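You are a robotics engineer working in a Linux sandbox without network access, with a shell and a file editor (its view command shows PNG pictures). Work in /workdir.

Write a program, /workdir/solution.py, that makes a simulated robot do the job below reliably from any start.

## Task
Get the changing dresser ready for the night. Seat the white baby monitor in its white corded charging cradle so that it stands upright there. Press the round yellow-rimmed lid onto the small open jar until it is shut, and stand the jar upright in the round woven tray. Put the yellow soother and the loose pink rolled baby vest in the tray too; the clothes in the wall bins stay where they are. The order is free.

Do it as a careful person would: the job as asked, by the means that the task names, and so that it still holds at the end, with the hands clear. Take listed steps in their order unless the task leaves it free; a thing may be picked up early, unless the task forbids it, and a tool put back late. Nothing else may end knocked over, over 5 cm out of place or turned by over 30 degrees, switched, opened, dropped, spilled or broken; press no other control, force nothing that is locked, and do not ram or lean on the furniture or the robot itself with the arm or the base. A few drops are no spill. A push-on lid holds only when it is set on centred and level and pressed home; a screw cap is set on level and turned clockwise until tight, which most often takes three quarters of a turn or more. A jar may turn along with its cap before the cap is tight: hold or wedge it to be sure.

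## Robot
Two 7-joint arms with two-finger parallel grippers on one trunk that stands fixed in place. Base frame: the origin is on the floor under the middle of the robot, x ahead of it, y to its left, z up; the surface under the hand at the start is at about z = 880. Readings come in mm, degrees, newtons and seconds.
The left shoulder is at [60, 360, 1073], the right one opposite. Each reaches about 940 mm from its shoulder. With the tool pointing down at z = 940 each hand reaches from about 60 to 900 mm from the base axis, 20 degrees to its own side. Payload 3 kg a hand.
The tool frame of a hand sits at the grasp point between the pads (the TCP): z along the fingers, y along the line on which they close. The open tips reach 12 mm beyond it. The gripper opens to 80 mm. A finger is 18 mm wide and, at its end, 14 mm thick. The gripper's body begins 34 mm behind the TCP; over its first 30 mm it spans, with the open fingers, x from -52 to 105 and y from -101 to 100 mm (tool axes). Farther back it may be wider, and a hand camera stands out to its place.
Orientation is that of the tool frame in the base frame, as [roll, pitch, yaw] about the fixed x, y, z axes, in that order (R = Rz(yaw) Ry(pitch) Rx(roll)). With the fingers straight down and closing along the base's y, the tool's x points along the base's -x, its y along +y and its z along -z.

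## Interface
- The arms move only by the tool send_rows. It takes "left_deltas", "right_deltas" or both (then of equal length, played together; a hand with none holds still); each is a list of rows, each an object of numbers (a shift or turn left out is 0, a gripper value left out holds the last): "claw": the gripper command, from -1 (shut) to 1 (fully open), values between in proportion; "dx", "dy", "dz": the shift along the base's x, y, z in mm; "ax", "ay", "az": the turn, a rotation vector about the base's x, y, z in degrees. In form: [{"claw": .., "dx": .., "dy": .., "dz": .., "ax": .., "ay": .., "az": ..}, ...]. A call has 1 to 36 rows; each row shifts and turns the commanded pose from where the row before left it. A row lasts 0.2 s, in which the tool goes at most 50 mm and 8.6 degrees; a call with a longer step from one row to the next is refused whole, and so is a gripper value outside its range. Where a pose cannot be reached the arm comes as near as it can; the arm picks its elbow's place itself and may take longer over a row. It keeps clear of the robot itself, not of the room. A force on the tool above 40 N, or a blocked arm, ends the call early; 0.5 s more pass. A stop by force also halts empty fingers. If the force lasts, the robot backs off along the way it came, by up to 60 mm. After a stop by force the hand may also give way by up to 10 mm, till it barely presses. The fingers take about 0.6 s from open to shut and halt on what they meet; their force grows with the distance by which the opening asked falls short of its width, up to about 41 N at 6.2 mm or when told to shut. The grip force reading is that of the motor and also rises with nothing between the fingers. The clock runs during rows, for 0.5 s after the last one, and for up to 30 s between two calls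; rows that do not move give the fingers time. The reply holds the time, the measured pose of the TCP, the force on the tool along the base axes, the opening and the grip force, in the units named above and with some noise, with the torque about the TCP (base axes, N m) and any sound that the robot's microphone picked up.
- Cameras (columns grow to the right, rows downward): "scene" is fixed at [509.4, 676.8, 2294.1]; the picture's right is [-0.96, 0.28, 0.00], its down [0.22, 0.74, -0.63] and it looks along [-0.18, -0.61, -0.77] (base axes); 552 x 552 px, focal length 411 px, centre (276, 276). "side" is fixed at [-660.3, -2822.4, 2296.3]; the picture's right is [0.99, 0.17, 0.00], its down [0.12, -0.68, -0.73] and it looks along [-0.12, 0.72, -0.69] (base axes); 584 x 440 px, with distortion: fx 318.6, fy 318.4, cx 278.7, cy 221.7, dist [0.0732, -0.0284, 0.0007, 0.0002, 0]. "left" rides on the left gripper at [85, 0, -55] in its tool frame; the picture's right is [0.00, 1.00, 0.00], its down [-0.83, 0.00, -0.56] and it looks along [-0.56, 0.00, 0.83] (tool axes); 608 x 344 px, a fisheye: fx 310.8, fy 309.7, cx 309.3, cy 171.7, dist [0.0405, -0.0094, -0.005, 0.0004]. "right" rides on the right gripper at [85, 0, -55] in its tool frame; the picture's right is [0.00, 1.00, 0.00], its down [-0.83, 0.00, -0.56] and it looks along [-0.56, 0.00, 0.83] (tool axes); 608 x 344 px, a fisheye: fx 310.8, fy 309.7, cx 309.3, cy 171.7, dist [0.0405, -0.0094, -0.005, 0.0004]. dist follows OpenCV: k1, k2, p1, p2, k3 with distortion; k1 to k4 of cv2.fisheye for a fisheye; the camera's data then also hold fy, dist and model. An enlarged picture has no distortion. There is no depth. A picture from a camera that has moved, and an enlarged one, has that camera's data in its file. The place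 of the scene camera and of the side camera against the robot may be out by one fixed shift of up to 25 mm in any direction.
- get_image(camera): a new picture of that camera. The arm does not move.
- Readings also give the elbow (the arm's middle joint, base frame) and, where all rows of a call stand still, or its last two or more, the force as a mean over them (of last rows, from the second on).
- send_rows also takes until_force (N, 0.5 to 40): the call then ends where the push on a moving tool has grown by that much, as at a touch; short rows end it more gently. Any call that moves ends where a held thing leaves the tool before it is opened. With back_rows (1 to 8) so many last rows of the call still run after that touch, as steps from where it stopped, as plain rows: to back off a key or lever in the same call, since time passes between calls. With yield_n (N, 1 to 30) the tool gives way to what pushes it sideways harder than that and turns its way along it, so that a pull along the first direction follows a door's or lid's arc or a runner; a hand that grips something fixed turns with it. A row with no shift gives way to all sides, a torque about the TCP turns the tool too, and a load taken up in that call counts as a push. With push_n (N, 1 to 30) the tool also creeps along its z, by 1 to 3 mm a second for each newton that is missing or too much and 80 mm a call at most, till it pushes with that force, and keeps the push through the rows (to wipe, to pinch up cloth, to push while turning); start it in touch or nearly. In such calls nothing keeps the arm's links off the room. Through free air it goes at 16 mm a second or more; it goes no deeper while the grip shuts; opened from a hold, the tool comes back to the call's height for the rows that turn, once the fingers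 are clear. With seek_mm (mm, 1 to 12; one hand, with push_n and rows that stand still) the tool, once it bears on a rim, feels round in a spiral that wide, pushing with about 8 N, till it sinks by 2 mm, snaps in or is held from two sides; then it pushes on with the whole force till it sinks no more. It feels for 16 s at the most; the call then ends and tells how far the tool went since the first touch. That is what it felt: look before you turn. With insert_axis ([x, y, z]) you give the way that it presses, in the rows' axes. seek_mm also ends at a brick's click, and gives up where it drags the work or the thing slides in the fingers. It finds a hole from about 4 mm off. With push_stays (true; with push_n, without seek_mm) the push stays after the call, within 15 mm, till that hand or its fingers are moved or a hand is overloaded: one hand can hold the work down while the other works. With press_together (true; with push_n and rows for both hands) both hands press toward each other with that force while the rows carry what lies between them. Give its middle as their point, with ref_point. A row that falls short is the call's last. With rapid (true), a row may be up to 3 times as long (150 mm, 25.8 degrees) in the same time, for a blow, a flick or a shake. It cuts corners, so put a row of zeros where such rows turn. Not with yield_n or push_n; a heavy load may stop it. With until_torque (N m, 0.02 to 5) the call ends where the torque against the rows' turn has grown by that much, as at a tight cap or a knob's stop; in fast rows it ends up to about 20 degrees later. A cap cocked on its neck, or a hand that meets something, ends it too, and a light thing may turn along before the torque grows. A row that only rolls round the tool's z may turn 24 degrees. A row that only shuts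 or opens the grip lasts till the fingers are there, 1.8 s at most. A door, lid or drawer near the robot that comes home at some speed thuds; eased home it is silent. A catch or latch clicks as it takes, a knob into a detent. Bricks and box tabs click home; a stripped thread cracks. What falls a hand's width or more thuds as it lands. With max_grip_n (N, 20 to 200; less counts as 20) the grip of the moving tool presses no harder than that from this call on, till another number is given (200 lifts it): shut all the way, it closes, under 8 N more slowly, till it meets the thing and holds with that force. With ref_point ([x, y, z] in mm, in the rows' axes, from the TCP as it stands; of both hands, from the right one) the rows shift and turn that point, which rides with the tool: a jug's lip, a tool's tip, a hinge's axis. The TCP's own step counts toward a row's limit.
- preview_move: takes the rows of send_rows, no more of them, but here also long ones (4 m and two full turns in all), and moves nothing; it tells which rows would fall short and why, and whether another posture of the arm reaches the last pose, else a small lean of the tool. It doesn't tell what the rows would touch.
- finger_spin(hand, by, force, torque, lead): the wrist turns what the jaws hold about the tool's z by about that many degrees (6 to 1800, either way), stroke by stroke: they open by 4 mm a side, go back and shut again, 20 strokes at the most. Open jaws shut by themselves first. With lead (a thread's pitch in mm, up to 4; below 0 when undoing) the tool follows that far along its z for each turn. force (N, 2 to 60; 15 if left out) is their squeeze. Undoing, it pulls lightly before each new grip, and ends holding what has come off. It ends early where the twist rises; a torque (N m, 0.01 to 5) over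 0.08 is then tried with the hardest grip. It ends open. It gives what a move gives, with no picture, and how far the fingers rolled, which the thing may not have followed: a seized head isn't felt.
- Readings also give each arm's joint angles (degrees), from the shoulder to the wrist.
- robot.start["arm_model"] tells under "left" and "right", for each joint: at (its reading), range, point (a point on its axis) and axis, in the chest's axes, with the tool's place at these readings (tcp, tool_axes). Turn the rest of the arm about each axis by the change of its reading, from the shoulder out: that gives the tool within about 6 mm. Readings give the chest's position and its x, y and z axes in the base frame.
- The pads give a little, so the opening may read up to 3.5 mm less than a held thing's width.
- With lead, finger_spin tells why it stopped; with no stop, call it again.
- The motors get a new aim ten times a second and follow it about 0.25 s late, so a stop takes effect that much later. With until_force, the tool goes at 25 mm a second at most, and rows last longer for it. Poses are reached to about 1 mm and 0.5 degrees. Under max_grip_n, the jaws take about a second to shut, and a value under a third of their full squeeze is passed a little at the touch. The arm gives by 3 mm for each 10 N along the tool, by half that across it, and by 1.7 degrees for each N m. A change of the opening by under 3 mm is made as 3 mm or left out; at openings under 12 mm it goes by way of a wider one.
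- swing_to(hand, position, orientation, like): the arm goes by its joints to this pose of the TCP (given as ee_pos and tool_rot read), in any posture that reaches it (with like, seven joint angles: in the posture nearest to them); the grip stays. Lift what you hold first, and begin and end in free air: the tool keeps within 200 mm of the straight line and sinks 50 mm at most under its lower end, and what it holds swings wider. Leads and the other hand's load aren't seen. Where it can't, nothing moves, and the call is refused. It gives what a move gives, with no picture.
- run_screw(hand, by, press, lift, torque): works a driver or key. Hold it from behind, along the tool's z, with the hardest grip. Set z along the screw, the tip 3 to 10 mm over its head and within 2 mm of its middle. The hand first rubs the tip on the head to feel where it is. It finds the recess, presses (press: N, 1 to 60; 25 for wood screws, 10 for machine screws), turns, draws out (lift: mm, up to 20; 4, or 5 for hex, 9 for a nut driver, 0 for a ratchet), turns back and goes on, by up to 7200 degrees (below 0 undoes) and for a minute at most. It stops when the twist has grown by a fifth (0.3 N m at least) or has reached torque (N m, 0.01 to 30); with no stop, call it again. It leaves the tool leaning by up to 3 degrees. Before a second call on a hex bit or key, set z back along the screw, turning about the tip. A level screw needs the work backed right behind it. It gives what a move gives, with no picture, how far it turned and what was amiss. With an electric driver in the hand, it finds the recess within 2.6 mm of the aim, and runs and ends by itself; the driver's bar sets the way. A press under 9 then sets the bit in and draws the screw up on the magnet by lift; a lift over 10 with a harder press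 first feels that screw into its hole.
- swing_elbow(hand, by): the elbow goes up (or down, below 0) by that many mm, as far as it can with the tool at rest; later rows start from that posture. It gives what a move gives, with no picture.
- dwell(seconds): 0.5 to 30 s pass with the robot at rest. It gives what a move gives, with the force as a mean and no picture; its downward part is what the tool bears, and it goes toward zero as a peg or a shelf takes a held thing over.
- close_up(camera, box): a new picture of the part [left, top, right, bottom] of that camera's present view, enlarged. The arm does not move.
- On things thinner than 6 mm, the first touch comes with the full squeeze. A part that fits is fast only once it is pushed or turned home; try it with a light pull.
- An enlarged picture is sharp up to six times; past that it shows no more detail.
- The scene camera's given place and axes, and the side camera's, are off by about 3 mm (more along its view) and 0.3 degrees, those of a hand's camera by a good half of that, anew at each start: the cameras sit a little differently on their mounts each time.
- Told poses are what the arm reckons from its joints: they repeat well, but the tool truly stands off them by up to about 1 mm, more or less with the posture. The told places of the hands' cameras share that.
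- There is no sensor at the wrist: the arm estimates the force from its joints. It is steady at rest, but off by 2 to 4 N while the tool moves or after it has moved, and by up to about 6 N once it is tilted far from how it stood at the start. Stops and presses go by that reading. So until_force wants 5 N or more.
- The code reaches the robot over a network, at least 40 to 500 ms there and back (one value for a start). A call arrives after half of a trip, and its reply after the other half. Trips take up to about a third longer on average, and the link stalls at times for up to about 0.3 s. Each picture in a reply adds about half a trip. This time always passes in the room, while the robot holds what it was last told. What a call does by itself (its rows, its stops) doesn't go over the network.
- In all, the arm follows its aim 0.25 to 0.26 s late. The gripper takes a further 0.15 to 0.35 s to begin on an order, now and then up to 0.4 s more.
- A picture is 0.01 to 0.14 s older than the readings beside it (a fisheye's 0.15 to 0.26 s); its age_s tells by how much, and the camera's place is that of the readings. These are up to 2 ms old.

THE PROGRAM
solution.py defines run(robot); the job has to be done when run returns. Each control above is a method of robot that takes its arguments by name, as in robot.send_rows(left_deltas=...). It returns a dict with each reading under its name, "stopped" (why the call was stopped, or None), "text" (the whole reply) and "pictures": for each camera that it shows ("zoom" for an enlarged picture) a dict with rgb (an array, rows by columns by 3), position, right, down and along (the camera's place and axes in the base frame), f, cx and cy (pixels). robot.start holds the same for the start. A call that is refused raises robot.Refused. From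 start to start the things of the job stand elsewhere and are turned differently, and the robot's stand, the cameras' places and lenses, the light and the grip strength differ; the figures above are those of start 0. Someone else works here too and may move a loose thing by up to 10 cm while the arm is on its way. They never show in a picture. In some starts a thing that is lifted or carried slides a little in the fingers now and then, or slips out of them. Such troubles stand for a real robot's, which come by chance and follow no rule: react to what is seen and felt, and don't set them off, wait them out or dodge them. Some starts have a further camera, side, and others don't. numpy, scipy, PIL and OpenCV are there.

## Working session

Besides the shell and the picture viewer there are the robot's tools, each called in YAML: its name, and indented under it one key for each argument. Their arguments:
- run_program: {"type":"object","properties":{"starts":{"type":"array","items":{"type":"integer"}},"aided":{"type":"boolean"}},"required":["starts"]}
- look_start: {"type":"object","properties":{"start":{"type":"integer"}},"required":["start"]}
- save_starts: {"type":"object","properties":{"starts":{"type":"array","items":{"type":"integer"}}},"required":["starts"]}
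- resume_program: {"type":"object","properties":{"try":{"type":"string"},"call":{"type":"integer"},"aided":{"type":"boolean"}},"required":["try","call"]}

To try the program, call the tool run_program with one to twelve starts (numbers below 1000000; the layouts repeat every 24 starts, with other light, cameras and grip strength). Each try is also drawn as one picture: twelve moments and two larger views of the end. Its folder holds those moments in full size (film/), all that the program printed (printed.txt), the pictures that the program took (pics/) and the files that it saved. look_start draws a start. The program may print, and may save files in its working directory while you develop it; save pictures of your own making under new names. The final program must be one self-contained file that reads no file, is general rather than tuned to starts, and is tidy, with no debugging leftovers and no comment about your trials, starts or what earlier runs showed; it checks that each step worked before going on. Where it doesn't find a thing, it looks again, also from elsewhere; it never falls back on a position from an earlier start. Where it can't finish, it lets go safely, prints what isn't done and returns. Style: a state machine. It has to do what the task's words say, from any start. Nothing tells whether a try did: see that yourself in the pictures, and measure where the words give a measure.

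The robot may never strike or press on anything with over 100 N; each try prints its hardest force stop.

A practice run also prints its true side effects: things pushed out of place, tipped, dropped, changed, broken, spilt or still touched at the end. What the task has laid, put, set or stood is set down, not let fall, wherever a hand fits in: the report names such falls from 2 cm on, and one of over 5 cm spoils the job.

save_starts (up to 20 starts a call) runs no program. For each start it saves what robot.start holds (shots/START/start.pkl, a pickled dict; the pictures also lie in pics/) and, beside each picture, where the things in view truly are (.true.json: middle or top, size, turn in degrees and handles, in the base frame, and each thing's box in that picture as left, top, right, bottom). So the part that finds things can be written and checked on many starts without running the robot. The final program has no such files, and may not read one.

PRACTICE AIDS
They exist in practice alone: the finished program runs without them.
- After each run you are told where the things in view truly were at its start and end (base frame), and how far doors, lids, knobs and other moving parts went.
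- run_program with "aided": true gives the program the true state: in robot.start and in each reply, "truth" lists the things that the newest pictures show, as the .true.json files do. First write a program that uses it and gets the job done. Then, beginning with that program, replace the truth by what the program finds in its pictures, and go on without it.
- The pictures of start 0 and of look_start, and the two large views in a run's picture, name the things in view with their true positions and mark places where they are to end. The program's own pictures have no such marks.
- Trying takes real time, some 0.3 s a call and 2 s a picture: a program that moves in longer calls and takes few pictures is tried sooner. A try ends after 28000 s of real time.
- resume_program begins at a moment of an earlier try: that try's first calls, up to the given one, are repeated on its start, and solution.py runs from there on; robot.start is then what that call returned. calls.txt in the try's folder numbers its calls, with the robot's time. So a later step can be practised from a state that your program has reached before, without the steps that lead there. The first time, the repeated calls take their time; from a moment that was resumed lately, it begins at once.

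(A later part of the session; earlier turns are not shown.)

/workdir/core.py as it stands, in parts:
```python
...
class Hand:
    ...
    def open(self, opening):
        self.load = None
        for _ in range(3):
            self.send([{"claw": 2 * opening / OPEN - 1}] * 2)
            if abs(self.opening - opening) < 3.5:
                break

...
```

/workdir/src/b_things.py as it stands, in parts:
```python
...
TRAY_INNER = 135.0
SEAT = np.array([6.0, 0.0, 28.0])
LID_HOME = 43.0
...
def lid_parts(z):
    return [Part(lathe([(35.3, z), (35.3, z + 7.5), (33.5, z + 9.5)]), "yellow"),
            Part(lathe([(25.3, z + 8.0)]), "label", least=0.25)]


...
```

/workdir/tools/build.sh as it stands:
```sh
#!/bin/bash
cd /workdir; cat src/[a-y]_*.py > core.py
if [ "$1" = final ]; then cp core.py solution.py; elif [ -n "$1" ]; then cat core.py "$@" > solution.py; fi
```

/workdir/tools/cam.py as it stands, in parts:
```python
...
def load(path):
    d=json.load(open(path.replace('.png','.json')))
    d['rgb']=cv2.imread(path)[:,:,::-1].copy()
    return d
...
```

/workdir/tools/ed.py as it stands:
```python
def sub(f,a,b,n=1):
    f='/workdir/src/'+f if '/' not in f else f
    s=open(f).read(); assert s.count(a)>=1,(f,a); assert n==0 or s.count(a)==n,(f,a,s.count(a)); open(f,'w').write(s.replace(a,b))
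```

```bash
cd /workdir; cat src/f_hand.py src/g_plan.py
```

```text
# ---------------------------------------------------------------------------------- the hands

OPEN = 80.0
# What a hand holds: its pose in the tool frame, its axis that is to point down, and its width.
Load = namedtuple("Load", "name pose down width")


class Setback(Exception):
    """A step didn't go as it should."""


class Hand:
    """One arm with its gripper and camera."""

    def __init__(self, robot, side):
        self.robot, self.side, self.reading = robot, side, robot.start
        chest = frame(robot.start["chest position"])
        chest[:3, :3] = np.array(robot.start["chest axes"]).T
        self.arm = Arm(robot.start["arm_model"][side], chest)
        self.outward = 1 if side == "left" else -1
        self.yaw = 0.0
        self.wood = WOOD
        self.camera_error = None
        self.load = None
        self.parked = False
        self.snapped = False

    def read(self, name):
        return np.array(self.reading[f"{self.side}_{name}"], float)

    @property
    def pose(self):
        return frame(self.read("ee_pos"), *self.read("tool_rot")[::-1])

    @property
    def stance(self):
        return stance_of(self.pose, self.yaw)

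    @property
    def joints(self):
        return self.read("joint angles")

    @property
    def opening(self):
        return float(self.read("gripper_width"))

    def send(self, rows, **options):
        self.reading = self.robot.send_rows(**{f"{self.side}_deltas": rows}, **options)
        self.snapped |= "snap" in self.reading["text"]
        return self.reading["stopped"]

    def rows(self, stances, step, turn):
        """The rows that lead through the stances, with a halt at each, and the yaw after each row."""
        pose, rows = self.pose, []
        for leg in sampled([self.stance] + list(stances), step, turn):
            for stance in np.vstack([leg, leg[-1]]):
                goal = tool_pose(stance)
                spin = Rotation.from_matrix(goal[:3, :3] @ pose[:3, :3].T).as_rotvec(degrees=True)
                change = np.r_[goal[:3, 3] - pose[:3, 3], spin].round(3).tolist()
                rows.append((dict(zip(("dx", "dy", "dz", "ax", "ay", "az"), change)), stance[3]))
                pose = goal
        return rows + rows[-1:]

    def can_follow(self, stances):
        rows = [row for row, _ in self.rows(stances, 150, 30)]
        return "fall short" not in self.robot.preview_move(**{f"{self.side}_deltas": rows[:36]})["text"]

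    def move(self, *stances, step=45.0, touch=None, opening=None):
        """Go straight through the stances.  True if all the way, False after a touch of `touch` N."""
        self.parked = False
        rows = self.rows(stances, step, 7.5 if self.load is None else 6.0)
        if opening is not None:
            rows[0][0]["claw"] = 2 * opening / OPEN - 1
        for first in range(0, len(rows), 36):
            batch, yaws = zip(*rows[first:first + 36])
            stopped = self.send(list(batch), **({"until_force": touch} if touch else {}))
            self.yaw = min(yaws, key=lambda yaw: abs(wrapped(yaw - heading(self.pose))))
            if self.load and not self.holds():
                raise Setback(f"the {self.load.name} slipped from the fingers")
            if stopped and touch:
                return False
            if stopped:
                raise Setback(stopped)
        return True

    def settle(self, stance, within):
        """Make up for what the last move left over."""
        for _ in range(3):
            if np.linalg.norm((self.stance - stance)[:3]) < within:
                return
            self.move(stance)
        if np.linalg.norm((self.stance - stance)[:3]) > 4:
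            raise Setback("the hand doesn't get where it should")

    def ease(self):
        """Bring the elbow back up, in free air, so that the shoulder doesn't wind up from move to move."""
        try:
            if abs(self.joints[2]) > 90:
                self.reading = self.robot.swing_to(hand=self.side, position=self.read("ee_pos").tolist(),
                                                   orientation=self.read("tool_rot").tolist(),
                                                   like=self.arm.rest.tolist())
            if 20 < abs(self.joints[2]) <= 90:
                self.reading = self.robot.swing_elbow(hand=self.side, by=200)
        except self.robot.Refused:
            pass

    def holds(self):
        return self.opening > 0.5 * self.load.width and self.read("finger_force") > 4

    def shut(self, force):
        self.send([{"claw": -1}], max_grip_n=force)
        for _ in range(5):
            before = self.opening
            self.send([{"claw": -1}] * 2)
            if abs(self.opening - before) < 0.5:
                break

    def open(self, opening):
        self.load = None
        for _ in range(3):
            self.send([{"claw": 2 * opening / OPEN - 1}] * 2)
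            if abs(self.opening - opening) < 3.5:
                break

    def picture(self, data=None):
        """A picture from where the camera truly sits, and the mask of the fingers in it."""
        data = data or self.robot.get_image(camera=self.side)["pictures"][self.side]
        picture = Picture(data, self.wood)
        if self.camera_error is None and self.opening > OPEN - 2:
            self.calibrate(picture)
        if self.camera_error is not None:
            picture.position = picture.position - self.pose[:3, :3] @ self.camera_error
        fingers = [apply(self.pose, block(np.minimum(a, b), np.maximum(a, b))) for a, b in finger_boxes(self.opening)]
        return picture, picture.mask_of(fingers, grow=2)

    def calibrate(self, picture):
        """The finger pads seem shifted by as much as the camera sits off its told place."""
        clear = np.zeros(picture.rgb.shape[:2], np.uint8)
        sighting = fit(picture, pads(self.opening), self.pose, Blind(clear, clear), 10 * np.eye(3, 6))
        if sighting.score > 0.55:
            self.camera_error = (inverse(self.pose) @ sighting.pose)[:3, 3]


# --------------------------------------------------------------------------------- planning

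HOVER = 70.0        # from here the open hand goes in to grip
LIFT = 25.0         # a thing is lifted by this much, and lowered from as high
# Where a thing is to go: spots under it, their costs, its yaws there (None for any), what carries it.
Goal = namedtuple("Goal", "spots costs headings support", defaults=(None, None))
Option = namedtuple("Option", "cost stance joints")
Move = namedtuple("Move", "cost name hand grip pick place goal")


def opening_for(width):
    return min(OPEN, width + 34)


def balls_for(opening, load=None):
    balls = hand_balls(opening)
    if load is None:
        return balls
    points = apply(load.pose, KINDS[load.name].skin)
    return np.vstack([balls, np.c_[points, np.zeros(len(points))]])


def load_of(name, pose, stance, width):
    """What a hand at this stance holds once it has gripped the thing at this pose."""
    down = -UP if KINDS[name].upright else -pose[2, :3]
    return Load(name, inverse(tool_pose(stance)) @ pose, down, width)


class Planner:
    """Finds grips, places and ways that the arms reach and that keep clear of everything."""

    def __init__(self, scene, hands):
        self.scene, self.hands = scene, hands

    def hand_spare(self, stances, balls, without, floor):
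        """Room to spare around the hand at each stance; the fingertips may come close to the floor."""
        points = apply(tool_pose(stances), balls[:, :3])
        body = (points[..., 2] - balls[:, 3])[..., (balls[:, 2] < -30) & (balls[:, 3] + np.abs(balls[:, 0]) > 15)]
        spare = np.minimum(self.scene.clearance(points, balls[:, 3], without), 2 * (body.min(axis=-1) - floor - 5))
        return np.where(points[..., 2].min(axis=-1) > floor - 1, spare, -1.0)

    def arm_spare(self, hand, joints, without):
        return self.scene.clearance(*hand.arm.balls(joints), without)

    def best(self, hand, start, stances, costs, balls, without, floor, bound=np.inf):
        """The cheapest of the stances that can be gone into, from above and along the fingers, or None."""
        away = stances[:, :3] - hand.arm.points[0]
        twist = wrapped(stances[:, 3] - np.degrees(np.arctan2(away[:, 1], away[:, 0])))
        costs = (costs + 0.8 * (twist / 180) ** 2 + 0.3 * np.abs(stances[:, 3] - start.stance[3]) / 180
                 + 0.3 * np.abs(stances[:, 4]) / 45 + np.linalg.norm(away, axis=1) / 1000
                 + ramp(hand.outward * stances[:, 1], 0, -300))
        wrists = backed(stances, 207)[:, :3] - hand.arm.points[0]
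        order = [i for i in np.argsort(costs) if np.linalg.norm(wrists[i]) < 800 and abs(stances[i, 4]) < 60]
        best = None
        for first in range(0, len(order), 40):
            batch = np.array([i for i in order[first:first + 40] if costs[i] < bound])
            if not len(batch):
                break
            ends = stances[batch]
            column = np.stack([ends, raised(ends, LIFT), backed(ends, HOVER / 2), backed(ends, HOVER)], axis=1)
            spare = self.hand_spare(column, balls, without, floor).min(axis=1)
            batch, ends, spare = batch[spare > 0], ends[spare > 0], spare[spare > 0]
            if not len(batch):
                continue
            above, reached = hand.arm.follow(start.joints, start.stance, backed(ends, HOVER))
            joints, arrived = hand.arm.follow(above, backed(ends, HOVER), ends, steps=2)
            spare = np.min([spare, self.arm_spare(hand, above, without), self.arm_spare(hand, joints, without)], axis=0)
            total = costs[batch] + hand.arm.strain(joints) + 3 * ramp(spare, 22, 0) ** 2
            total[~(reached & arrived & (spare > 0))] = np.inf
            if total.min() < bound:
                bound = total.min()
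                best = Option(bound, ends[total.argmin()], joints[total.argmin()])
        return best

    def beside(self, name):
        """The things that a grip on this one needn't keep clear of: itself and what carries it."""
        floor = KINDS[name].lowest(self.scene.poses[name])
        return (name, "jar") if name == "lid" and floor > TABLE + 40 else (name,)

    def picks(self, name):
        """The best stance for each hand, grip and tilt."""
        pose, found = self.scene.poses[name], []
        floor = KINDS[name].lowest(pose)
        for hand, grip in itertools.product(self.hands, KINDS[name].grips):
            balls = balls_for(opening_for(grip.width))
            for tilt in grip.tilts:
                tools = pose @ tool_pose([(*grip.point, yaw, tilt) for yaw in grip.yaws])
                level = [tool for tool in tools if abs(tool[2, 1]) < 0.05]
                stances = np.array([stance_of(tool, near) for tool in level for near in (-180, 180)]).reshape(-1, 5)
                stances = stances[np.abs(stances[:, 3]) < 235]
                pick = self.best(hand, hand, stances, grip.cost, balls, self.beside(name), floor)
                if pick:
                    found.append((hand, grip, pick))
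        return sorted(found, key=lambda entry: entry[2].cost)

    def stances_at(self, load, spots, yaws):
        """Stances, by spot and yaw of the hand, that bring the load to rest on these spots."""
        kind, down = KINDS[load.name], load.pose[:3, :3] @ load.down
        tools = tool_pose([(0, 0, 0, yaw, np.degrees(np.arctan2(down[0], down[2]))) for yaw in yaws])
        stances = np.array([stance_of(tool, yaw) for tool, yaw in zip(tools, yaws)])
        stances[:, :2] = -apply(tools @ load.pose, kind.middle)[:, :2]
        stances[:, 2] = -kind.lowest(tools[0] @ load.pose)
        return stances + (np.asarray(spots) @ np.eye(3, 5))[:, None]

    def place(self, hand, start, load, goal, bound=np.inf):
        if goal.headings is None:
            yaws = start.stance[3] + np.arange(-360, 361, 20)
            turn_costs = np.zeros(len(yaws))
        else:
            own = heading(tool_pose(self.stances_at(load, [(0, 0, 0)], [0])[0, 0]) @ load.pose)
            yaws = np.add.outer(wrapped(np.array(list(goal.headings)) - own), (-360, 0, 360)).ravel()
            turn_costs = np.repeat(list(goal.headings.values()), 3)
        keep = np.abs(yaws) < 235
        stances = self.stances_at(load, goal.spots, yaws[keep]).reshape(-1, 5)
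        costs = np.add.outer(goal.costs, turn_costs[keep]).ravel()
        balls = balls_for(opening_for(load.width), load)
        return self.best(hand, start, stances, costs, balls, (load.name, goal.support), goal.spots[0][2], bound)

    def move(self, name, goal, picks=None):
        """The cheapest way to bring a thing to its goal in one grip, or None."""
        best = None
        for hand, grip, pick in self.picks(name) if picks is None else picks:
            load = load_of(name, self.scene.poses[name], pick.stance, grip.width)
            place = self.place(hand, pick, load, goal, best.cost - pick.cost if best else np.inf)
            if place:
                best = Move(pick.cost + place.cost, name, hand, grip, pick.stance, place.stance, goal)
        return best

    def after(self, move):
        """A planner for the scene as it will be after a move."""
        scene = copy.copy(self.scene)
        pose = tool_pose(move.place) @ inverse(tool_pose(move.pick)) @ scene.poses[move.name]
        scene.poses = {**scene.poses, move.name: pose}
        return Planner(scene, self.hands)

    def route(self, hand, end, without=()):
        """Stances that lead to `end` clear of everything: low with a load, high with an empty hand."""
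        start, load, room = hand.stance, hand.load, self.scene.room
        if room is None:
            return [end]
        without = (*without, load.name) if load else without
        balls = balls_for(hand.opening if load else OPEN, load)
        hang = start[2] - apply(hand.pose, balls[:, :3])[:, 2].min()
        far = np.linalg.norm((end - start)[:2]) > 60 or abs(end[3] - start[3]) > 30
        heights = (0, 55, 80, 110, 150, 190, 230) if load else (0, 60, 120, 190, 240, 300)[3 * far:]
        across = np.r_[np.cross(UP, (end - start)[:3] + 1e-3), 0, 0]
        across /= np.linalg.norm(across)

        def drawn_out(stance):
            depth = max(self.scene.local("cradle", stance[:3])[0] + 270, 0)
            return stance - depth * np.r_[room[:3, 0], 0, 0]

        ways = []
        for height in heights:
            a, b = (raised(stance, max(TABLE + height + hang - stance[2], 0)) for stance in (start, end))
            ways += [[a, b], [b], [a], [a, drawn_out(a), drawn_out(b), b], [drawn_out(start), drawn_out(b), b],
                     [a, np.r_[a[:3], b[3:]], b], [a, np.r_[b[:3], a[3:]], b]]
            ways += [[a, (a + b) / 2 + aside * across, b] for aside in (-160, -80, 80, 160)]
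        rated = {}
        for way in ways:
            way = [start] + [b for a, b in zip([start] + way, way) if np.abs(b - a).max() > 1 < np.abs(b - end).max()]
            stances = np.vstack([start] + sampled(way + [end], 15, 5))
            height = stances[:, 2].mean() - hang - TABLE
            if load is None or all(self.scene.on_top(stance[:3], 10) for stance in way[1:]):
                cost = 15 * len(stances) + 25 * len(way) + (6 * height if load else 0)
                rated[np.round(way).tobytes()] = cost, way + [end], stances
        need = min(12, *self.hand_spare(np.array([start, end]), balls, without, TABLE - 3)) - 1
        usable = []
        for cost, way, stances in sorted(rated.values(), key=lambda entry: entry[0]):
            if usable and cost > min(entry[0] for entry in usable):
                break
            lack = need - self.hand_spare(stances, balls, without, TABLE - 3).min()
            if lack < max(need, 0) + 3:
                usable.append((cost + 150 * max(lack, 0) + self.arm_penalty(hand, way, without), way[1:]))
        for cost, way in sorted(usable, key=lambda entry: entry[0])[:5]:
            if np.isfinite(cost) and hand.can_follow(way):
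                return way
        raise Setback("there is no clear way")

    def arm_penalty(self, hand, way, without):
        """Infinite if the arm would touch something on this way, high if it would come off badly."""
        joints, penalty = hand.joints, 0.0
        least = min(self.arm_spare(hand, joints[None], without)[0], 0) - 4
        for start, leg in zip(way, sampled(way, 30, 10)):
            postures, reached = hand.arm.follow(joints, start, leg)
            if self.arm_spare(hand, postures, without).min() < least:
                return np.inf
            joints, penalty = postures[-1], penalty + 2000 * (not reached.all())
        return penalty + 600 * (abs(joints[2]) > max(MOST_TWIST, abs(hand.joints[2]) + 20))
```

```bash
cd /workdir; cat src/h_job.py
```

```text
# ---------------------------------------------------------------------------- the state machine

class State(Enum):
    SURVEY = auto()
    CHOOSE = auto()
    APPROACH = auto()
    GRASP = auto()
    CARRY = auto()
    SET_DOWN = auto()
    PRESS = auto()
    RELEASE = auto()
    RECOVER = auto()
    FINISH = auto()
    DONE = auto()


# Where the hands look from, as (hand, stance in the cradle's frame); the first two see it all as a rule.
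VIEWS = [(0, (-370, -30, 340, 0, -8)), (1, (-370, -430, 340, 0, -8)),
         (1, (-240, -380, 290, 0, -12)), (1, (-290, -560, 280, -40, -10)), (1, (-290, -260, 280, 60, -10)),
         (0, (-240, -90, 290, 0, -12)), (0, (-290, 40, 280, -70, -10)), (0, (-400, -160, 240, 20, 0))]
PARKING = np.array([250.0, 470.0, 1230.0, 0.0, 0.0])
MOST_TRIES = 7
PRESS_FORCE = 35.0
TO_DO = {"monitor": "the monitor isn't seated in its cradle", "lid": "the lid isn't on the jar",
         "vest": "the vest isn't in the tray", "soother": "the soother isn't in the tray",
         "shut jar": "the shut jar isn't standing in the tray"}


class Job:
    """Each state is a method that does its step, checks it and names the next state."""

    def __init__(self, robot):
        self.robot = robot
        self.hands = [Hand(robot, side) for side in HANDS]
        self.scene = Scene()
        self.planner = Planner(self.scene, self.hands)
        self.hand = self.hands[0]
        self.move = None
        self.place = None
        self.tries = Counter()
        self.checked = False

    def run(self):
        for hand in self.hands:
            self.look(hand, self.robot.start["pictures"].get(hand.side))
        state = State.SURVEY
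        while state is not State.DONE:
            try:
                state = getattr(self, state.name.lower())()
            except (Setback, self.robot.Refused) as setback:
                print(f"{state.name}: {setback}")
                self.tries["setbacks"] += 1
                state = State.RECOVER if self.tries["setbacks"] < 5 * MOST_TRIES else State.FINISH

    # What all states share

    def look(self, hand, data=None):
        """Take a picture and bring the scene, and the pose of what the hand holds, up to date."""
        picture, covered = hand.picture(data)
        name = hand.load.name if hand.load else None
        if name:
            kind, pose, (x, y, z) = KINDS[name], hand.pose @ hand.load.pose, hand.pose[:3, :3].T
            freedoms = np.array([[*6 * x, 0, 0, 0], [*3 * y, 0, 0, 0], [*6 * z, 0, 0, 0], [0, 0, 0, *5 * y]])
            self.scene.poses[name] = pose
            sighting = fit(picture, kind, pose, self.scene.blind(picture, covered, name, None), freedoms)
            if sighting.score > SURE and sighting.seen > 0.15:
                pose = self.scene.poses[name] = sighting.pose
                hand.load = hand.load._replace(pose=inverse(hand.pose) @ pose)
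            covered |= picture.mask_of([apply(pose, part.points) for part in kind.parts], grow=4)
        self.scene.observe(picture, covered, name)
        hand.wood = picture.wood

    def just_seen(self, name):
        return self.scene.seen_at.get(name) == self.scene.pictures

    def travel(self, hand, stance, opening=None):
        hand.move(*self.planner.route(hand, stance), step=30 if hand.load else 45, opening=opening)
        hand.settle(stance, 3)

    def park(self, hand):
        if not hand.parked:
            self.travel(hand, PARKING * (1, hand.outward, 1, 1, 1), OPEN)
            hand.parked = True

    def use(self, hand):
        for other in self.hands:
            if other is not hand:
                self.park(other)
        self.hand = hand

    def view(self, index, local):
        hand, stance = self.hands[index], np.array(local, float)
        if self.scene.room is None:
            stance[:3] = min(stance[0] + 720, 400), stance[1] + 200, stance[2] + TABLE
        else:
            stance[:3] = apply(self.scene.room, stance[:3])
            stance[3] += heading(self.scene.room)
        self.use(hand)
        self.travel(hand, stance, OPEN)
        self.look(hand)
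        if local[0] < -350:
            hand.ease()

    def is_done(self, name):
        scene = self.scene
        if name == "lid":
            return "shut jar" in scene.names
        base = "cradle" if name == "monitor" else "tray"
        if name not in scene.names or {name, base} & scene.lost:
            return False
        if KINDS[name].upright and scene.poses[name][2, 2] < 0.99:
            return False
        x, y, _ = scene.local(base, scene.middle(name))
        return abs(x - SEAT[0]) < 18 and abs(y) < 18 if name == "monitor" else np.hypot(x, y) < TRAY_INNER - 22

    def pending(self):
        """What is still to do, in order: the monitor first, unless it would then be in the way."""
        names = [name for name in TO_DO if not self.is_done(name)]
        loose = set(self.scene.names) - self.scene.lost - {"cradle", "tray", "monitor"}
        if self.scene.room is not None and any(np.hypot(*self.scene.local("cradle", self.scene.middle(name))[:2]) < 200
                                               for name in loose):
            names.sort(key=lambda name: name == "monitor")
        return names

    def goal_of(self, name, scene, turns=(0,)):
        if name == "monitor":
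            return Goal([apply(scene.room, SEAT)], [0], {heading(scene.room) + turn: 0 for turn in turns}, "cradle")
        if name == "lid":
            return Goal([scene.poses["jar"][:3, 3] + LID_HOME * UP], [0], None, "jar")
        spots = np.vstack([lathe([(radius, TRAY_FLOOR)], sides=sides) for radius, sides in ((0, 1), (40, 8), (75, 14))])
        return Goal(spots + scene.poses["tray"][:3, 3], np.zeros(len(spots)))

    def free_spots(self, name, most_turn=180):
        """Goals on the open top of the dresser, those that both hands reach well first."""
        spots = apply(self.scene.room, list(itertools.product(range(-350, -130, 50), range(-420, 41, 55), [0])))
        crowding = ramp(self.scene.clearance(spots[:, None] + 20 * UP, without=(name,)), 100, 40)
        costs = np.linalg.norm(spots[:, :2] - (500, 0), axis=1) / 250 + 2 * crowding
        turns = {heading(self.scene.room) + turn: abs(turn) / 60 for turn in range(-most_turn, most_turn + 1, 15)}
        return [Goal([spots[i]], [0], turns if name == "monitor" else None) for i in np.argsort(costs)
                if self.scene.floor_at(name, spots[i]) == TABLE and crowding[i] < 1]

    def staged(self, mover, name):
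        """A move that puts `mover` somewhere from where the job on `name` can be done."""
        picks = self.planner.picks(mover)
        moves = filter(None, (self.planner.move(mover, goal, picks) for goal in self.free_spots(mover, 90)))
        for move in sorted(itertools.islice(moves, 6), key=lambda move: move.cost):
            later = self.planner.after(move)
            if later.move(name, self.goal_of(name, later.scene)):
                return move
        return None

    # The states

    def survey(self):
        """Look over the dresser, from further places too while something is missing."""
        first = self.hands.index(self.hand)
        views = sorted(VIEWS[:2], key=lambda view: view[0] != first) + VIEWS[2:]
        for index, local in views:
            try:
                self.view(index, local)
            except Setback as setback:
                print(f"SURVEY: {setback}")
                continue
            if not self.scene.lost:
                break
        return State.CHOOSE

    def choose(self):
        """Pick the next move: straight to a goal if there is one, else by way of a free spot."""
        if not self.pending():
            return State.FINISH
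        needs = {"monitor": set(), "lid": {"jar"}}
        names = [name for name in self.pending() if name in self.scene.names and self.tries[name] < MOST_TRIES
                 and not (needs.get(name, {"tray"}) | {name, "cradle"}) & self.scene.lost]
        direct = (self.planner.move(name, self.goal_of(name, self.scene)) for name in names)
        staged = (self.staged(mover, name) for name in names for mover in (["jar", "lid"] if name == "lid" else [name]))
        turned_round = (self.planner.move(name, self.goal_of(name, self.scene, (180,)))
                        for name in names if name == "monitor")
        self.move = next(filter(None, itertools.chain(direct, staged, turned_round)), None)
        if self.move is None:
            self.tries["surveys"] += 1
            return State.SURVEY if self.tries["surveys"] < 3 else State.FINISH
        self.tries[self.move.name] += 1
        return State.APPROACH

    def approach(self):
        """Go in to the thing in short steps, and follow it as each picture shows it."""
        name, hand, stance = self.move.name, self.move.hand, self.move.pick
        relative = inverse(self.scene.poses[name]) @ tool_pose(stance)
        self.use(hand)
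        self.travel(hand, backed(stance, HOVER), opening_for(self.move.grip.width))
        for distance in (HOVER / 2, 0, None):
            self.look(hand)
            if not self.just_seen(name):
                self.scene.lost.add(name)
                raise Setback(f"the {name} isn't where it was")
            before, stance = stance, stance_of(self.scene.poses[name] @ relative, stance[3])
            if np.abs(stance - before).max() > 12:
                raise Setback(f"the {name} has moved")
            if distance is not None and not hand.move(backed(stance, distance), step=5, touch=8):
                raise Setback(f"the fingers met something on the way to the {name}")
        hand.settle(stance, 2)
        return State.GRASP

    def grasp(self):
        """Grip, lift a little, and see how the thing sits in the fingers."""
        name, hand, width = self.move.name, self.hand, self.move.grip.width
        pose = self.scene.poses[name]
        hand.shut(KINDS[name].squeeze)
        if not width - 3 * KINDS[name].rough ** 2 < hand.opening < width + 5:
            raise Setback(f"the fingers closed to {hand.opening:.0f} mm on the {name}")
        load = load_of(name, pose, hand.stance, width)
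        centring = self.move.grip.point @ load.pose[1, :3] + load.pose[1, 3]
        hand.load = load._replace(pose=shifted(load.pose, (0, -centring, 0)))
        hand.move(raised(hand.stance, LIFT), step=10)
        self.look(hand)
        return State.CARRY

    def carry(self):
        """Bring the load over its place, with a look shortly before and one on arrival."""
        hand, goal = self.hand, self.move.goal
        for _ in range(8):
            if goal.support or goal.spots[0][2] > TABLE:
                turns = [0] if goal.headings is None else np.array(list(goal.headings)) - heading(self.scene.room)
                goal = self.goal_of(hand.load.name, self.scene, turns)
            place = self.planner.place(hand, hand, hand.load, goal)
            if place is None or goal.support in self.scene.lost:
                raise Setback(f"the {hand.load.name} can't be brought to its place")
            self.place, above = place.stance, raised(place.stance, HOVER - 10 if goal.support == "jar" else LIFT)
            if np.abs(above - hand.stance).max() < 6:
                return State.PRESS if goal.support == "jar" else State.SET_DOWN
            way = self.planner.route(hand, above)
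            stances = np.vstack(sampled([hand.stance] + way, 10, 4))
            remaining = np.linalg.norm(stances[:, :2] - above[:2], axis=1)
            if remaining[0] > 130:
                halt = np.flatnonzero(remaining > 80)[-1]
                ends = np.cumsum([len(leg) for leg in sampled([hand.stance] + way, 10, 4)]) - 1
                way = [stances[end] for end in ends if end < halt] + [stances[halt]]
            hand.move(*way, step=30)
            self.look(hand)
        raise Setback(f"the {hand.load.name} doesn't come to rest over its place")

    def set_down(self):
        """Lower the load till it touches."""
        hand = self.hand
        for force in (6, 9):
            arrived = hand.move(raised(self.place, -8), step=2.5, touch=force)
            if arrived or hand.stance[2] < self.place[2] + 9:
                return State.RELEASE
        raise Setback(f"the {hand.load.name} met something above its place")

    def press(self):
        """Set the lid on, feel for the middle if it stands on the rim, and press it home."""
        hand, home = self.hand, self.place[2]
        hand.snapped = False
        self.tries["presses"] += 1
        hand.move(raised(self.place, 14), step=10, touch=8)
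        hand.settle(raised(self.place, 14), 0.8)
        if not hand.move(raised(self.place, -6), step=1.5, touch=8):
            if not hand.snapped and (hand.stance[2] > home + 4 or self.tries["presses"] > 1):
                hand.send([{"dz": 0}] * 5, push_n=30, seek_mm=5)
            if not hand.snapped and hand.stance[2] < home + 5:
                hand.move(raised(hand.stance, -22), step=1.5, touch=PRESS_FORCE)
        if hand.snapped:
            self.scene.join()
            return State.RELEASE
        hand.move(raised(hand.stance, LIFT), step=5)
        if self.tries["presses"] % 3 == 0:
            raise Setback("the lid doesn't go home")
        return State.CARRY

    def release(self):
        """Let go, draw back and see where the thing stands."""
        hand, load = self.hand, self.hand.load
        if load.name in self.scene.names:
            self.scene.put(load.name, hand.pose @ load.pose, load.down)
        hand.open(opening_for(load.width))
        hand.move(backed(hand.stance, HOVER), step=15)
        self.look(hand)
        return State.SURVEY

    def recover(self):
        """Put down what is still held, or draw the open hand back and look."""
        hand = self.hand
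        if hand.load and hand.holds():
            self.tries["put backs"] += 1
            for goal in self.free_spots(hand.load.name):
                if self.planner.place(hand, hand, hand.load, goal):
                    self.move = self.move._replace(goal=goal)
                    return State.CARRY
        if hand.load:
            self.scene.lost.add(hand.load.name)
        hand.open(max(hand.opening, opening_for(self.move.grip.width)) if self.move else OPEN)
        if hand.stance[2] < TABLE + 150:
            hand.move(backed(hand.stance, HOVER / 2), step=10)
        return State.SURVEY

    def finish(self):
        for hand in self.hands:
            try:
                self.park(hand)
            except (Setback, self.robot.Refused) as setback:
                print(f"FINISH: {setback}")
        for name in self.pending():
            print("Not done:", TO_DO[name])
        return State.DONE


def run(robot):
    Job(robot).run()
```

```bash
cd /workdir; ls shots/0 shots/0/pics; python3 - <<'E'
import json,glob
f=sorted(glob.glob('shots/0/pics/*scene*.true.json'))[0]
d=json.load(open(f))
for t in (d if isinstance(d,list) else d.get('things',d)):
    if any(k in t['name'] for k in ('monitor','lid','jar','cradle','tray','soother','rolled')): print(json.dumps(t)[:420])
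E
tail -25 runs/007_start4/printed.txt | cut -c1-260; cat tools/t3.py | head -50
```

```text
shots/0:
pics
start.pkl

shots/0/pics:
000_left.json
000_left.png
000_left.true.json
000_right.json
000_right.png
000_right.true.json
000_scene.json
000_scene.png
000_scene.true.json
000_side.json
000_side.png
000_side.true.json
{"name": "baby monitor", "centre": [680.0, 60.0, 951.0], "size": [66.0, 34.0, 142.0], "yaw": 65.0, "tilt": 0, "foot_top_z": [880.0, 1022.0], "box": [162, 386, 181, 416]}
{"name": "monitor cradle seat", "top": [842.0, 197.0, 908.0], "size": [100.0, 64.0], "yaw": -93.0}
{"name": "clay mask jar", "centre": [522.0, 295.0, 905.0], "size": [64.0, 64.0, 49.0], "yaw": 30.0, "tilt": 0, "foot_top_z": [880.0, 929.0], "box": [222, 448, 243, 473]}
{"name": "seagrass tray", "centre": [676.0, -252.0, 904.0], "size": [306.0, 306.0, 48.0], "yaw": -98.0, "tilt": 0, "foot_top_z": [880.0, 928.0], "box": [123, 296, 204, 369]}
{"name": "soother", "centre": [445.0, -174.0, 895.0], "size": [50.0, 36.0, 31.0], "yaw": 82.0, "tilt": 0, "foot_top_z": [880.0, 911.0]}
{"name": "rolled baby vest", "centre": [450.0, -261.0, 902.0], "size": [48.0, 68.0, 45.0], "yaw": 86.0, "tilt": 0, "foot_top_z": [880.0, 925.0], "box": [212, 309, 230, 323]}
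{"name": "lid", "centre": [496.0, 157.0, 885.0], "size": [72.0, 72.0, 10.0], "yaw": -3.0, "tilt": 0, "foot_top_z": [880.0, 889.0], "box": [223, 409, 242, 430]}
{"name": "monitor cradle", "centre": [842.0, 197.0, 910.0], "size": [120.0, 100.0, 60.0], "yaw": -93.0, "tilt": 0, "foot_top_z": [880.0, 940.0], "box": [109, 438, 145, 483]}
  #111 look r | shut j s0.66v0.8 e[-0.3 -0.6]
GRASP
  #112 t152 send_rows r n1 uf- [360.0 209.7 910.0 105.0 -0.4] w63.0 g30.7 F[1 -0 2] J[27 34 40 104 -28 52 -26] 
  #113 t153 send_rows r n2 uf- [360.0 209.6 910.0 105.0 -0.4] w63.0 g29.9 F[1 0 2] J[27 34 40 104 -28 52 -26] 
  #114 t154 send_rows r n5 uf- [359.1 209.3 934.6 105.0 -0.4] w63.0 g30.2 F[1 0 -1] J[26 32 41 104 -26 54 -27] 
  #115 look r | *shut j s0.85v0.7 e[-0.8 1.0 -1.9] in[-0.3 0.4 33.7]
CARRY
  #117 t162 send_rows r n28 uf- [449.4 -446.7 996.1 105.0 3.6] w63.0 g30.6 F[1 1 -1] J[-15 -19 2 151 5 50 -122] 
  #118 look r | tray s0.89v0.6 e[-0.6 -3.6] | vest s0.73v0.8 e[-3.2 -0.6] | *shut j s0.79v0.8 e[-0.8 1.9 -2.2]T4 in[-0.7 0.6 33.6]
  #120 t164 send_rows r n6 uf- [534.0 -460.5 944.1 105.0 3.8] w63.0 g30.6 F[-0 1 -1] J[-14 1 2 138 5 43 -121] 
  #121 look r | tray s0.68v0.6 e[0.7 -2.6] | *shut j s0.70v0.8 e[-0.3 2.1 -2.0]T4 in[-0.9 0.6 33.5]
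SET_DOWN
  #122 t169 send_rows r n16 uf6 [536.0 -459.7 917.0 104.9 2.7] w63.0 g30.9 F[1 0 0] J[-14 4 2 139 4 38 -120] stopped in row 15 (right hand): TOUCH
RELEASE
  #123 t170 send_rows r n2 uf- [536.0 -459.7 917.0 104.9 2.7] w79.9 g0.1 F[1 1 0] J[-14 4 2 139 4 38 -120] 
  #124 t172 send_rows r n7 uf- [537.0 -462.6 986.8 104.9 2.7] w79.9 g0.1 F[0 1 1] J[-14 -3 1 136 3 49 -120] 
  #125 look r | tray s0.68v0.7 e[1.4 -2.9] | soothe s0.56v0.6 e[-1.0 -0.4] | vest s0.88v0.6 e[-3.2 -0.6] | shut j s0.68v1.0 e[0.4 0.0]
SURVEY
  #127 t176 send_rows r n17 uf- [278.7 -258.9 1216.0 -5.1 -7.9] w79.9 g0.1 F[1 0 0] J[-23 -60 24 138 21 107 -2] 
  #128 look r | cradle s0.85v0.5 | tray s0.77v0.9 e[1.4 -2.9] | soothe s0.65v1.0 e[-1.0 -0.4] | vest s0.71v1.0 e[-3.2 -0.6] | shut j s0.59v0.6 e[0.4 0.0]
  #129 t178 swing_elb r n0 uf- [279.0 -259.1 1215.9 -5.1 -8.0] w79.9 g0.1 F[1 0 2] J[13 -53 5 140 7 100 22] 
CHOOSE
FINISH
  #131 t180 send_rows r n7 uf- [249.7 -470.0 1230.4 -0.1 -0.0] w79.9 g0.1 F[0 1 2] J[8 -66 -18 141 -17 103 -3] 
camera errors ['[0.8 0.7 1.2]', '[-0.5 0.3 0.3]'] tries {'monitor': 1, 'lid': 1, 'presses': 1, 'vest': 1, 'soother': 1, 'shut jar': 1}
from ds import *
np.set_printoptions(precision=1,suppress=True)
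names=sys.argv[1].split(',')
for r in sys.argv[2:] or all_runs():
  for n in names:
    n=n.replace('_',' '); E=[]; J=[]
    for e in looks(r):
        if not e['load'] or e['load'].name!=n: continue
        p,cov=picture(e); sc=scene_of(e['after']); k=KINDS[n]; P=e['pose']@e['load'].pose; x,y,z=e['pose'][:3,:3].T
        fr=np.array([[*6*x,0,0,0],[*3*y,0,0,0],[*6*z,0,0,0],[0,0,0,*5*y]])
        s=fit(p,k,P,sc.blind(p,cov,n,None),fr); c=apply(s.pose,(k.points.min(0)+k.points.max(0))/2)
        t=e['T'].get(NAMES[n])
        if t: E.append(np.r_[(c-t['centre'])@e['pose'][:3,:3],s.score*10,angle_between(s.pose[:3,2],UP)-t['tilt']])
        if n=='lid' and 'clay mask jar' in e['T'] and np.linalg.norm(sc.middle('jar')[:2]-e['pose'][:2,3])<10:
            cv=cov|p.mask_of([apply(s.pose,q.points) for q in k.parts],grow=4)
            s=fit(p,KINDS['jar'],sc.poses['jar'],sc.blind(p,cv,'jar','lid')); J.append(np.r_[(s.pose[:3,3]-e['T']['clay mask jar']['centre'])*(1,1,0)@e['pose'][:3,:2],s.seen])
    if E: print(r,n,np.mean(E,0),*J,e['error'])
```

```bash
cd /workdir; ls runs/007_start4 runs/007_start4/film; grep -n "RELEASE" -A4 runs/007_start4/printed.txt | head -12 | cut -c1-220
```

```text
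runs/007_start4:
calls.txt
film
film.png
log.pkl
pics
printed.txt
solution.py

runs/007_start4/film:
00_0s.png
01_12s.png
02_28s.png
03_45s.png
04_57s.png
05_76s.png
06_87s.png
07_106s.png
08_121s.png
09_135s.png
10_162s.png
11_180s.png
28:RELEASE
29-  #24 t29 send_rows l n2 uf- [690.9 144.3 1004.2 -96.0 29.0] w68.0 g0.1 F[-1 0 -0] J[31 25 -22 99 44 63 -107] 
30-  #25 t31 send_rows l n7 uf- [694.5 178.5 1064.7 -96.0 29.1] w68.0 g0.0 F[1 -0 -1] J[29 21 -23 96 40 70 -105] 
31-  #26 look l | cradle s0.81v0.4 e[2.0 -4.4] | tray s0.34v0.8 LOST | monito s0.84v0.6 e[0.1 -1.6] | lid s0.45v1.0 LOST | soothe s0.28v0.9 LOST | vest s0.45v1.0 LOST
32-SURVEY
--
57:RELEASE
58-  #48 t65 send_rows l n2 uf- [359.8 210.2 936.8 -55.4 -1.4] w79.9 g0.0 F[-0 0 1] J[18 -24 10 165 6 40 -33] 
59-  #49 t67 send_rows l n7 uf- [361.5 208.5 1007.0 -55.4 -1.0] w79.9 g0.0 F[-1 0 0] J[18 -33 9 160 5 54 -33] 
60-  #50 look l | shut j s0.80v1.0 e[0.2 -0.1]
61-SURVEY
--
```

```bash
cd /workdir; ls runs/007_start4/pics | head -12; cd tools; OMP_NUM_THREADS=1 timeout 500 python3 t3.py lid
```

```text
000_left.json
000_left.png
000_right.json
000_right.png
000_scene.json
000_scene.png
000_side.json
000_side.png
006_left.json
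006_left.png
009_left.json
009_left.png
5.2 lid [-0.8  0.   1.   9.5  0. ] [ 0.6 -0.5  0.4] [ 0.9 -0.2  0.3] [ 0.3 -0.3  0.3] [ 0.4  1.1 -0.7]
7.0 lid [-0.9  0.   1.8  9.5 -0.1] [0.5 0.  0.7] [-0.6  0.3 -2.6]
7.1 lid [-0.9  0.5  1.6  9.5  0.3] [1.8 0.3 0.8] [-1.4 -1.   1.6]
7.3 lid [-0.9  0.   1.2  9.4 -0.5] [1.5 0.  0.7] [ 0.6 -1.4 -1.1]
7.4 lid [-1.3 -0.   1.4  9.4  0.2] [0.1 0.5 0.7] [-0.5  0.3  0.3]
7.5 lid [ 0.  -0.2  0.9  9.5 -0. ] [ 2.1 -0.   0.7] [-1.1  1.5 -1.6]
7.6 lid [-1.2 -0.4  2.4  9.3 -0.6] [ 0.4 -0.5  0.7] [-1.   0.2 -0.8]
```

```bash
cd /workdir; grep -h "GRASP" -A1 runs/007_start*/printed.txt | grep -o " w[67][0-9.]* g[0-9.]*" | tr '\n' ' '; echo; cat tools/t2.py | head -30; grep -n "^PRESS" -B2 runs/007_start1/printed.txt runs/007_start5/printed.txt | cut -c1-200
```

```text
 w71.0 g31.8  w62.0 g24.6  w66.0 g32.9  w71.4 g21.9  w62.0 g21.6  w65.9 g21.5  w70.2 g30.8  w61.9 g30.9  w70.9 g37.8  w63.0 g30.7  w70.1 g32.8  w62.9 g32.6  w66.0 g27.0  w71.0 g26.9  w62.9 g26.9 
from ds import *
np.set_printoptions(precision=2,suppress=True)
ims=[]
for a in sys.argv[1:]:
    r,n,name=a.split(':'); L={e['n']:e for e in looks(r)}; e=L[int(n)]; name=name.replace('_',' ')
    p,cov=picture(e); sc,sure,held=truths(e); cov=cover(e,p,cov,sc,held)
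    b=sc.blind(p,cov,name,held); k=KINDS[name]; s=fit(p,k,sc.poses[name],b)
    print(a,np.array(s[1:]),p.wood,[(q.colour,round(float(p.colours[q.colour][p.mask_of([apply(s.pose,q.points)])>0].mean()),2)) for q in k.parts_shown(s.pose,p.position)])
    pts,nr,off=find_edges(p,k,s.pose,b,2.5*k.rough)
    z=1.5 if name in('soother','vest','jar','shut jar','lid') else 1
    im=overlay(p,{name:s.pose},z)
    c=cv2.resize((255*p.colours[k.parts[0].colour]*(1-0.5*(b.murky if k.parts[0].colour=='pale' else b.covered))).astype(np.uint8),None,fx=z,fy=z); c=cv2.cvtColor(c,cv2.COLOR_GRAY2BGR)
    for px,nn,o in zip(p.project(pts),nr,off):
        cv2.circle(c,tuple(((px+nn*np.nan_to_num(o))*z).astype(int).tolist()),1,(0,0,255) if np.isnan(o) else (0,255,0),-1)
    ims+=[crop(x,p,sc.middle(name),z,450,340).copy() for x in(im,c)]; cv2.putText(ims[-2],a,(4,14),0,0.5,(0,0,255),1)
cv2.imwrite('/workdir/view/a.jpg',mont(ims,4))
runs/007_start1/printed.txt-24-  #21 t24 send_rows l n5 uf- [535.0 84.5 998.4 -0.2 -0.0] w71.4 g21.9 F[-0 -0 1] J[16 5 15 124 -2 51 31] 
runs/007_start1/printed.txt-25-  #22 look l | cradle s0.66v0.3 e[0.5 -0.5] | tray s0.72v0.4 e[-2.2 -1.9] | monito s0.94v0.5 e[0.8 0.0] | jar s0.80v0.7 e[-0.2 -0.0] | *lid s0.92v1.0 e[1.3 0.5 -2.1] in[
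runs/007_start1/printed.txt:26:PRESS
--
runs/007_start5/printed.txt-24-  #21 t25 send_rows l n6 uf- [644.6 239.0 1001.9 -15.1 -0.3] w69.8 g31.6 F[1 1 -0] J[10 12 1 113 -0 55 -3] 
runs/007_start5/printed.txt-25-  #22 look l | jar s0.91v0.6 e[-1.7 0.4] | *lid s0.92v1.0 e[0.4 -0.5 -1.3] in[-2.0 0.1 19.0]
runs/007_start5/printed.txt:26:PRESS
```

```bash
cd /workdir; python3 - <<'E'
import sys; sys.path.insert(0,'tools')
from ed import sub
sub('b_things.py','[(35.3, z), (35.3, z + 7.5), (33.5, z + 9.5)]','[(34.8, z), (34.8, z + 7.5), (33.0, z + 9.5)]')
sub('b_things.py','[(25.3, z + 8.0)]','[(25.0, z + 8.0)]')
sub('b_things.py','SEAT = np.array([6.0, 0.0, 28.0])','SEAT = np.array([0.0, 0.0, 28.0])')
E
tools/build.sh; cd tools; OMP_NUM_THREADS=1 timeout 500 python3 t3.py lid,shut_jar; OMP_NUM_THREADS=1 timeout 100 python3 t2.py 7.5:22:jar 7.1:22:jar 7.4:$(grep "^PRESS" -B1 ../runs/007_start4/printed.txt | head -1 | grep -o '#[0-9]*' | tr -d '#'):jar 7.3:$(grep "^PRESS" -B1 ../runs/007_start3/printed.txt | head -1 | grep -o '#[0-9]*' | tr -d '#'):jar
```

```text
5.2 lid [0.3 0.  0.3 9.5 0. ] [ 0.6 -0.5  0.4] [ 0.9 -0.2  0.3] [ 0.3 -0.3  0.3] [ 0.4  1.1 -0.7]
5.2 shut jar [ 0.1 -0.1  0.3  9.5 -1.3] [ 0.4  1.1 -0.7]
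7.0 lid [ 0.2  0.   1.   9.5 -0.1] [0.5 0.  0.7] [-0.6  0.3 -2.6]
7.0 shut jar [-0.7  0.1 -0.1  8.9 -0.3] [-0.6  0.3 -2.6]
7.1 lid [0.2 0.5 0.8 9.5 0.3] [1.8 0.3 0.8] [-1.4 -1.   1.6]
7.1 shut jar [-0.6 -0.1  0.3  9.5 -1.8] [-1.4 -1.   1.6]
7.3 lid [ 0.2  0.   0.4  9.4 -0.5] [1.5 0.  0.7] [ 0.6 -1.4 -1.1]
7.3 shut jar [-0.6  0.6  1.2  8.8 -0.8] [ 0.6 -1.4 -1.1]
7.4 lid [-0.2 -0.   0.6  9.4  0.1] [0.1 0.5 0.7] [-0.5  0.3  0.3]
7.4 shut jar [-0.9  0.1  1.2  8.7 -1. ] [-0.5  0.3  0.3]
7.5 lid [ 1.1 -0.2  0.   9.6 -0. ] [ 2.1 -0.   0.7] [-1.1  1.5 -1.6]
7.5 shut jar [ 0.4 -0.   0.   9.3 -1.6] [-1.1  1.5 -1.6]
7.6 lid [-0.2 -0.4  1.7  9.4 -0.6] [ 0.4 -0.5  0.7] [-1.   0.2 -0.8]
7.6 shut jar [-1.1  0.2  1.1  9.3 -1.7] [-1.   0.2 -0.8]
7.5:22:jar [0.99 0.95 0.66 0.94] [ 0.22 -0.38] [('pale', 0.69), ('green', 0.7)]
7.1:22:jar [0.97 0.89 0.77 0.86] [ 0.24 -0.4 ] [('pale', 0.76), ('green', 0.95)]
7.4:44:jar [0.98 0.96 0.72 0.93] [ 0.21 -0.39] [('pale', 0.72), ('green', 0.84)]
7.3:57:jar [0.99 0.94 0.75 0.93] [ 0.18 -0.38] [('pale', 0.75), ('green', 0.91)]
```

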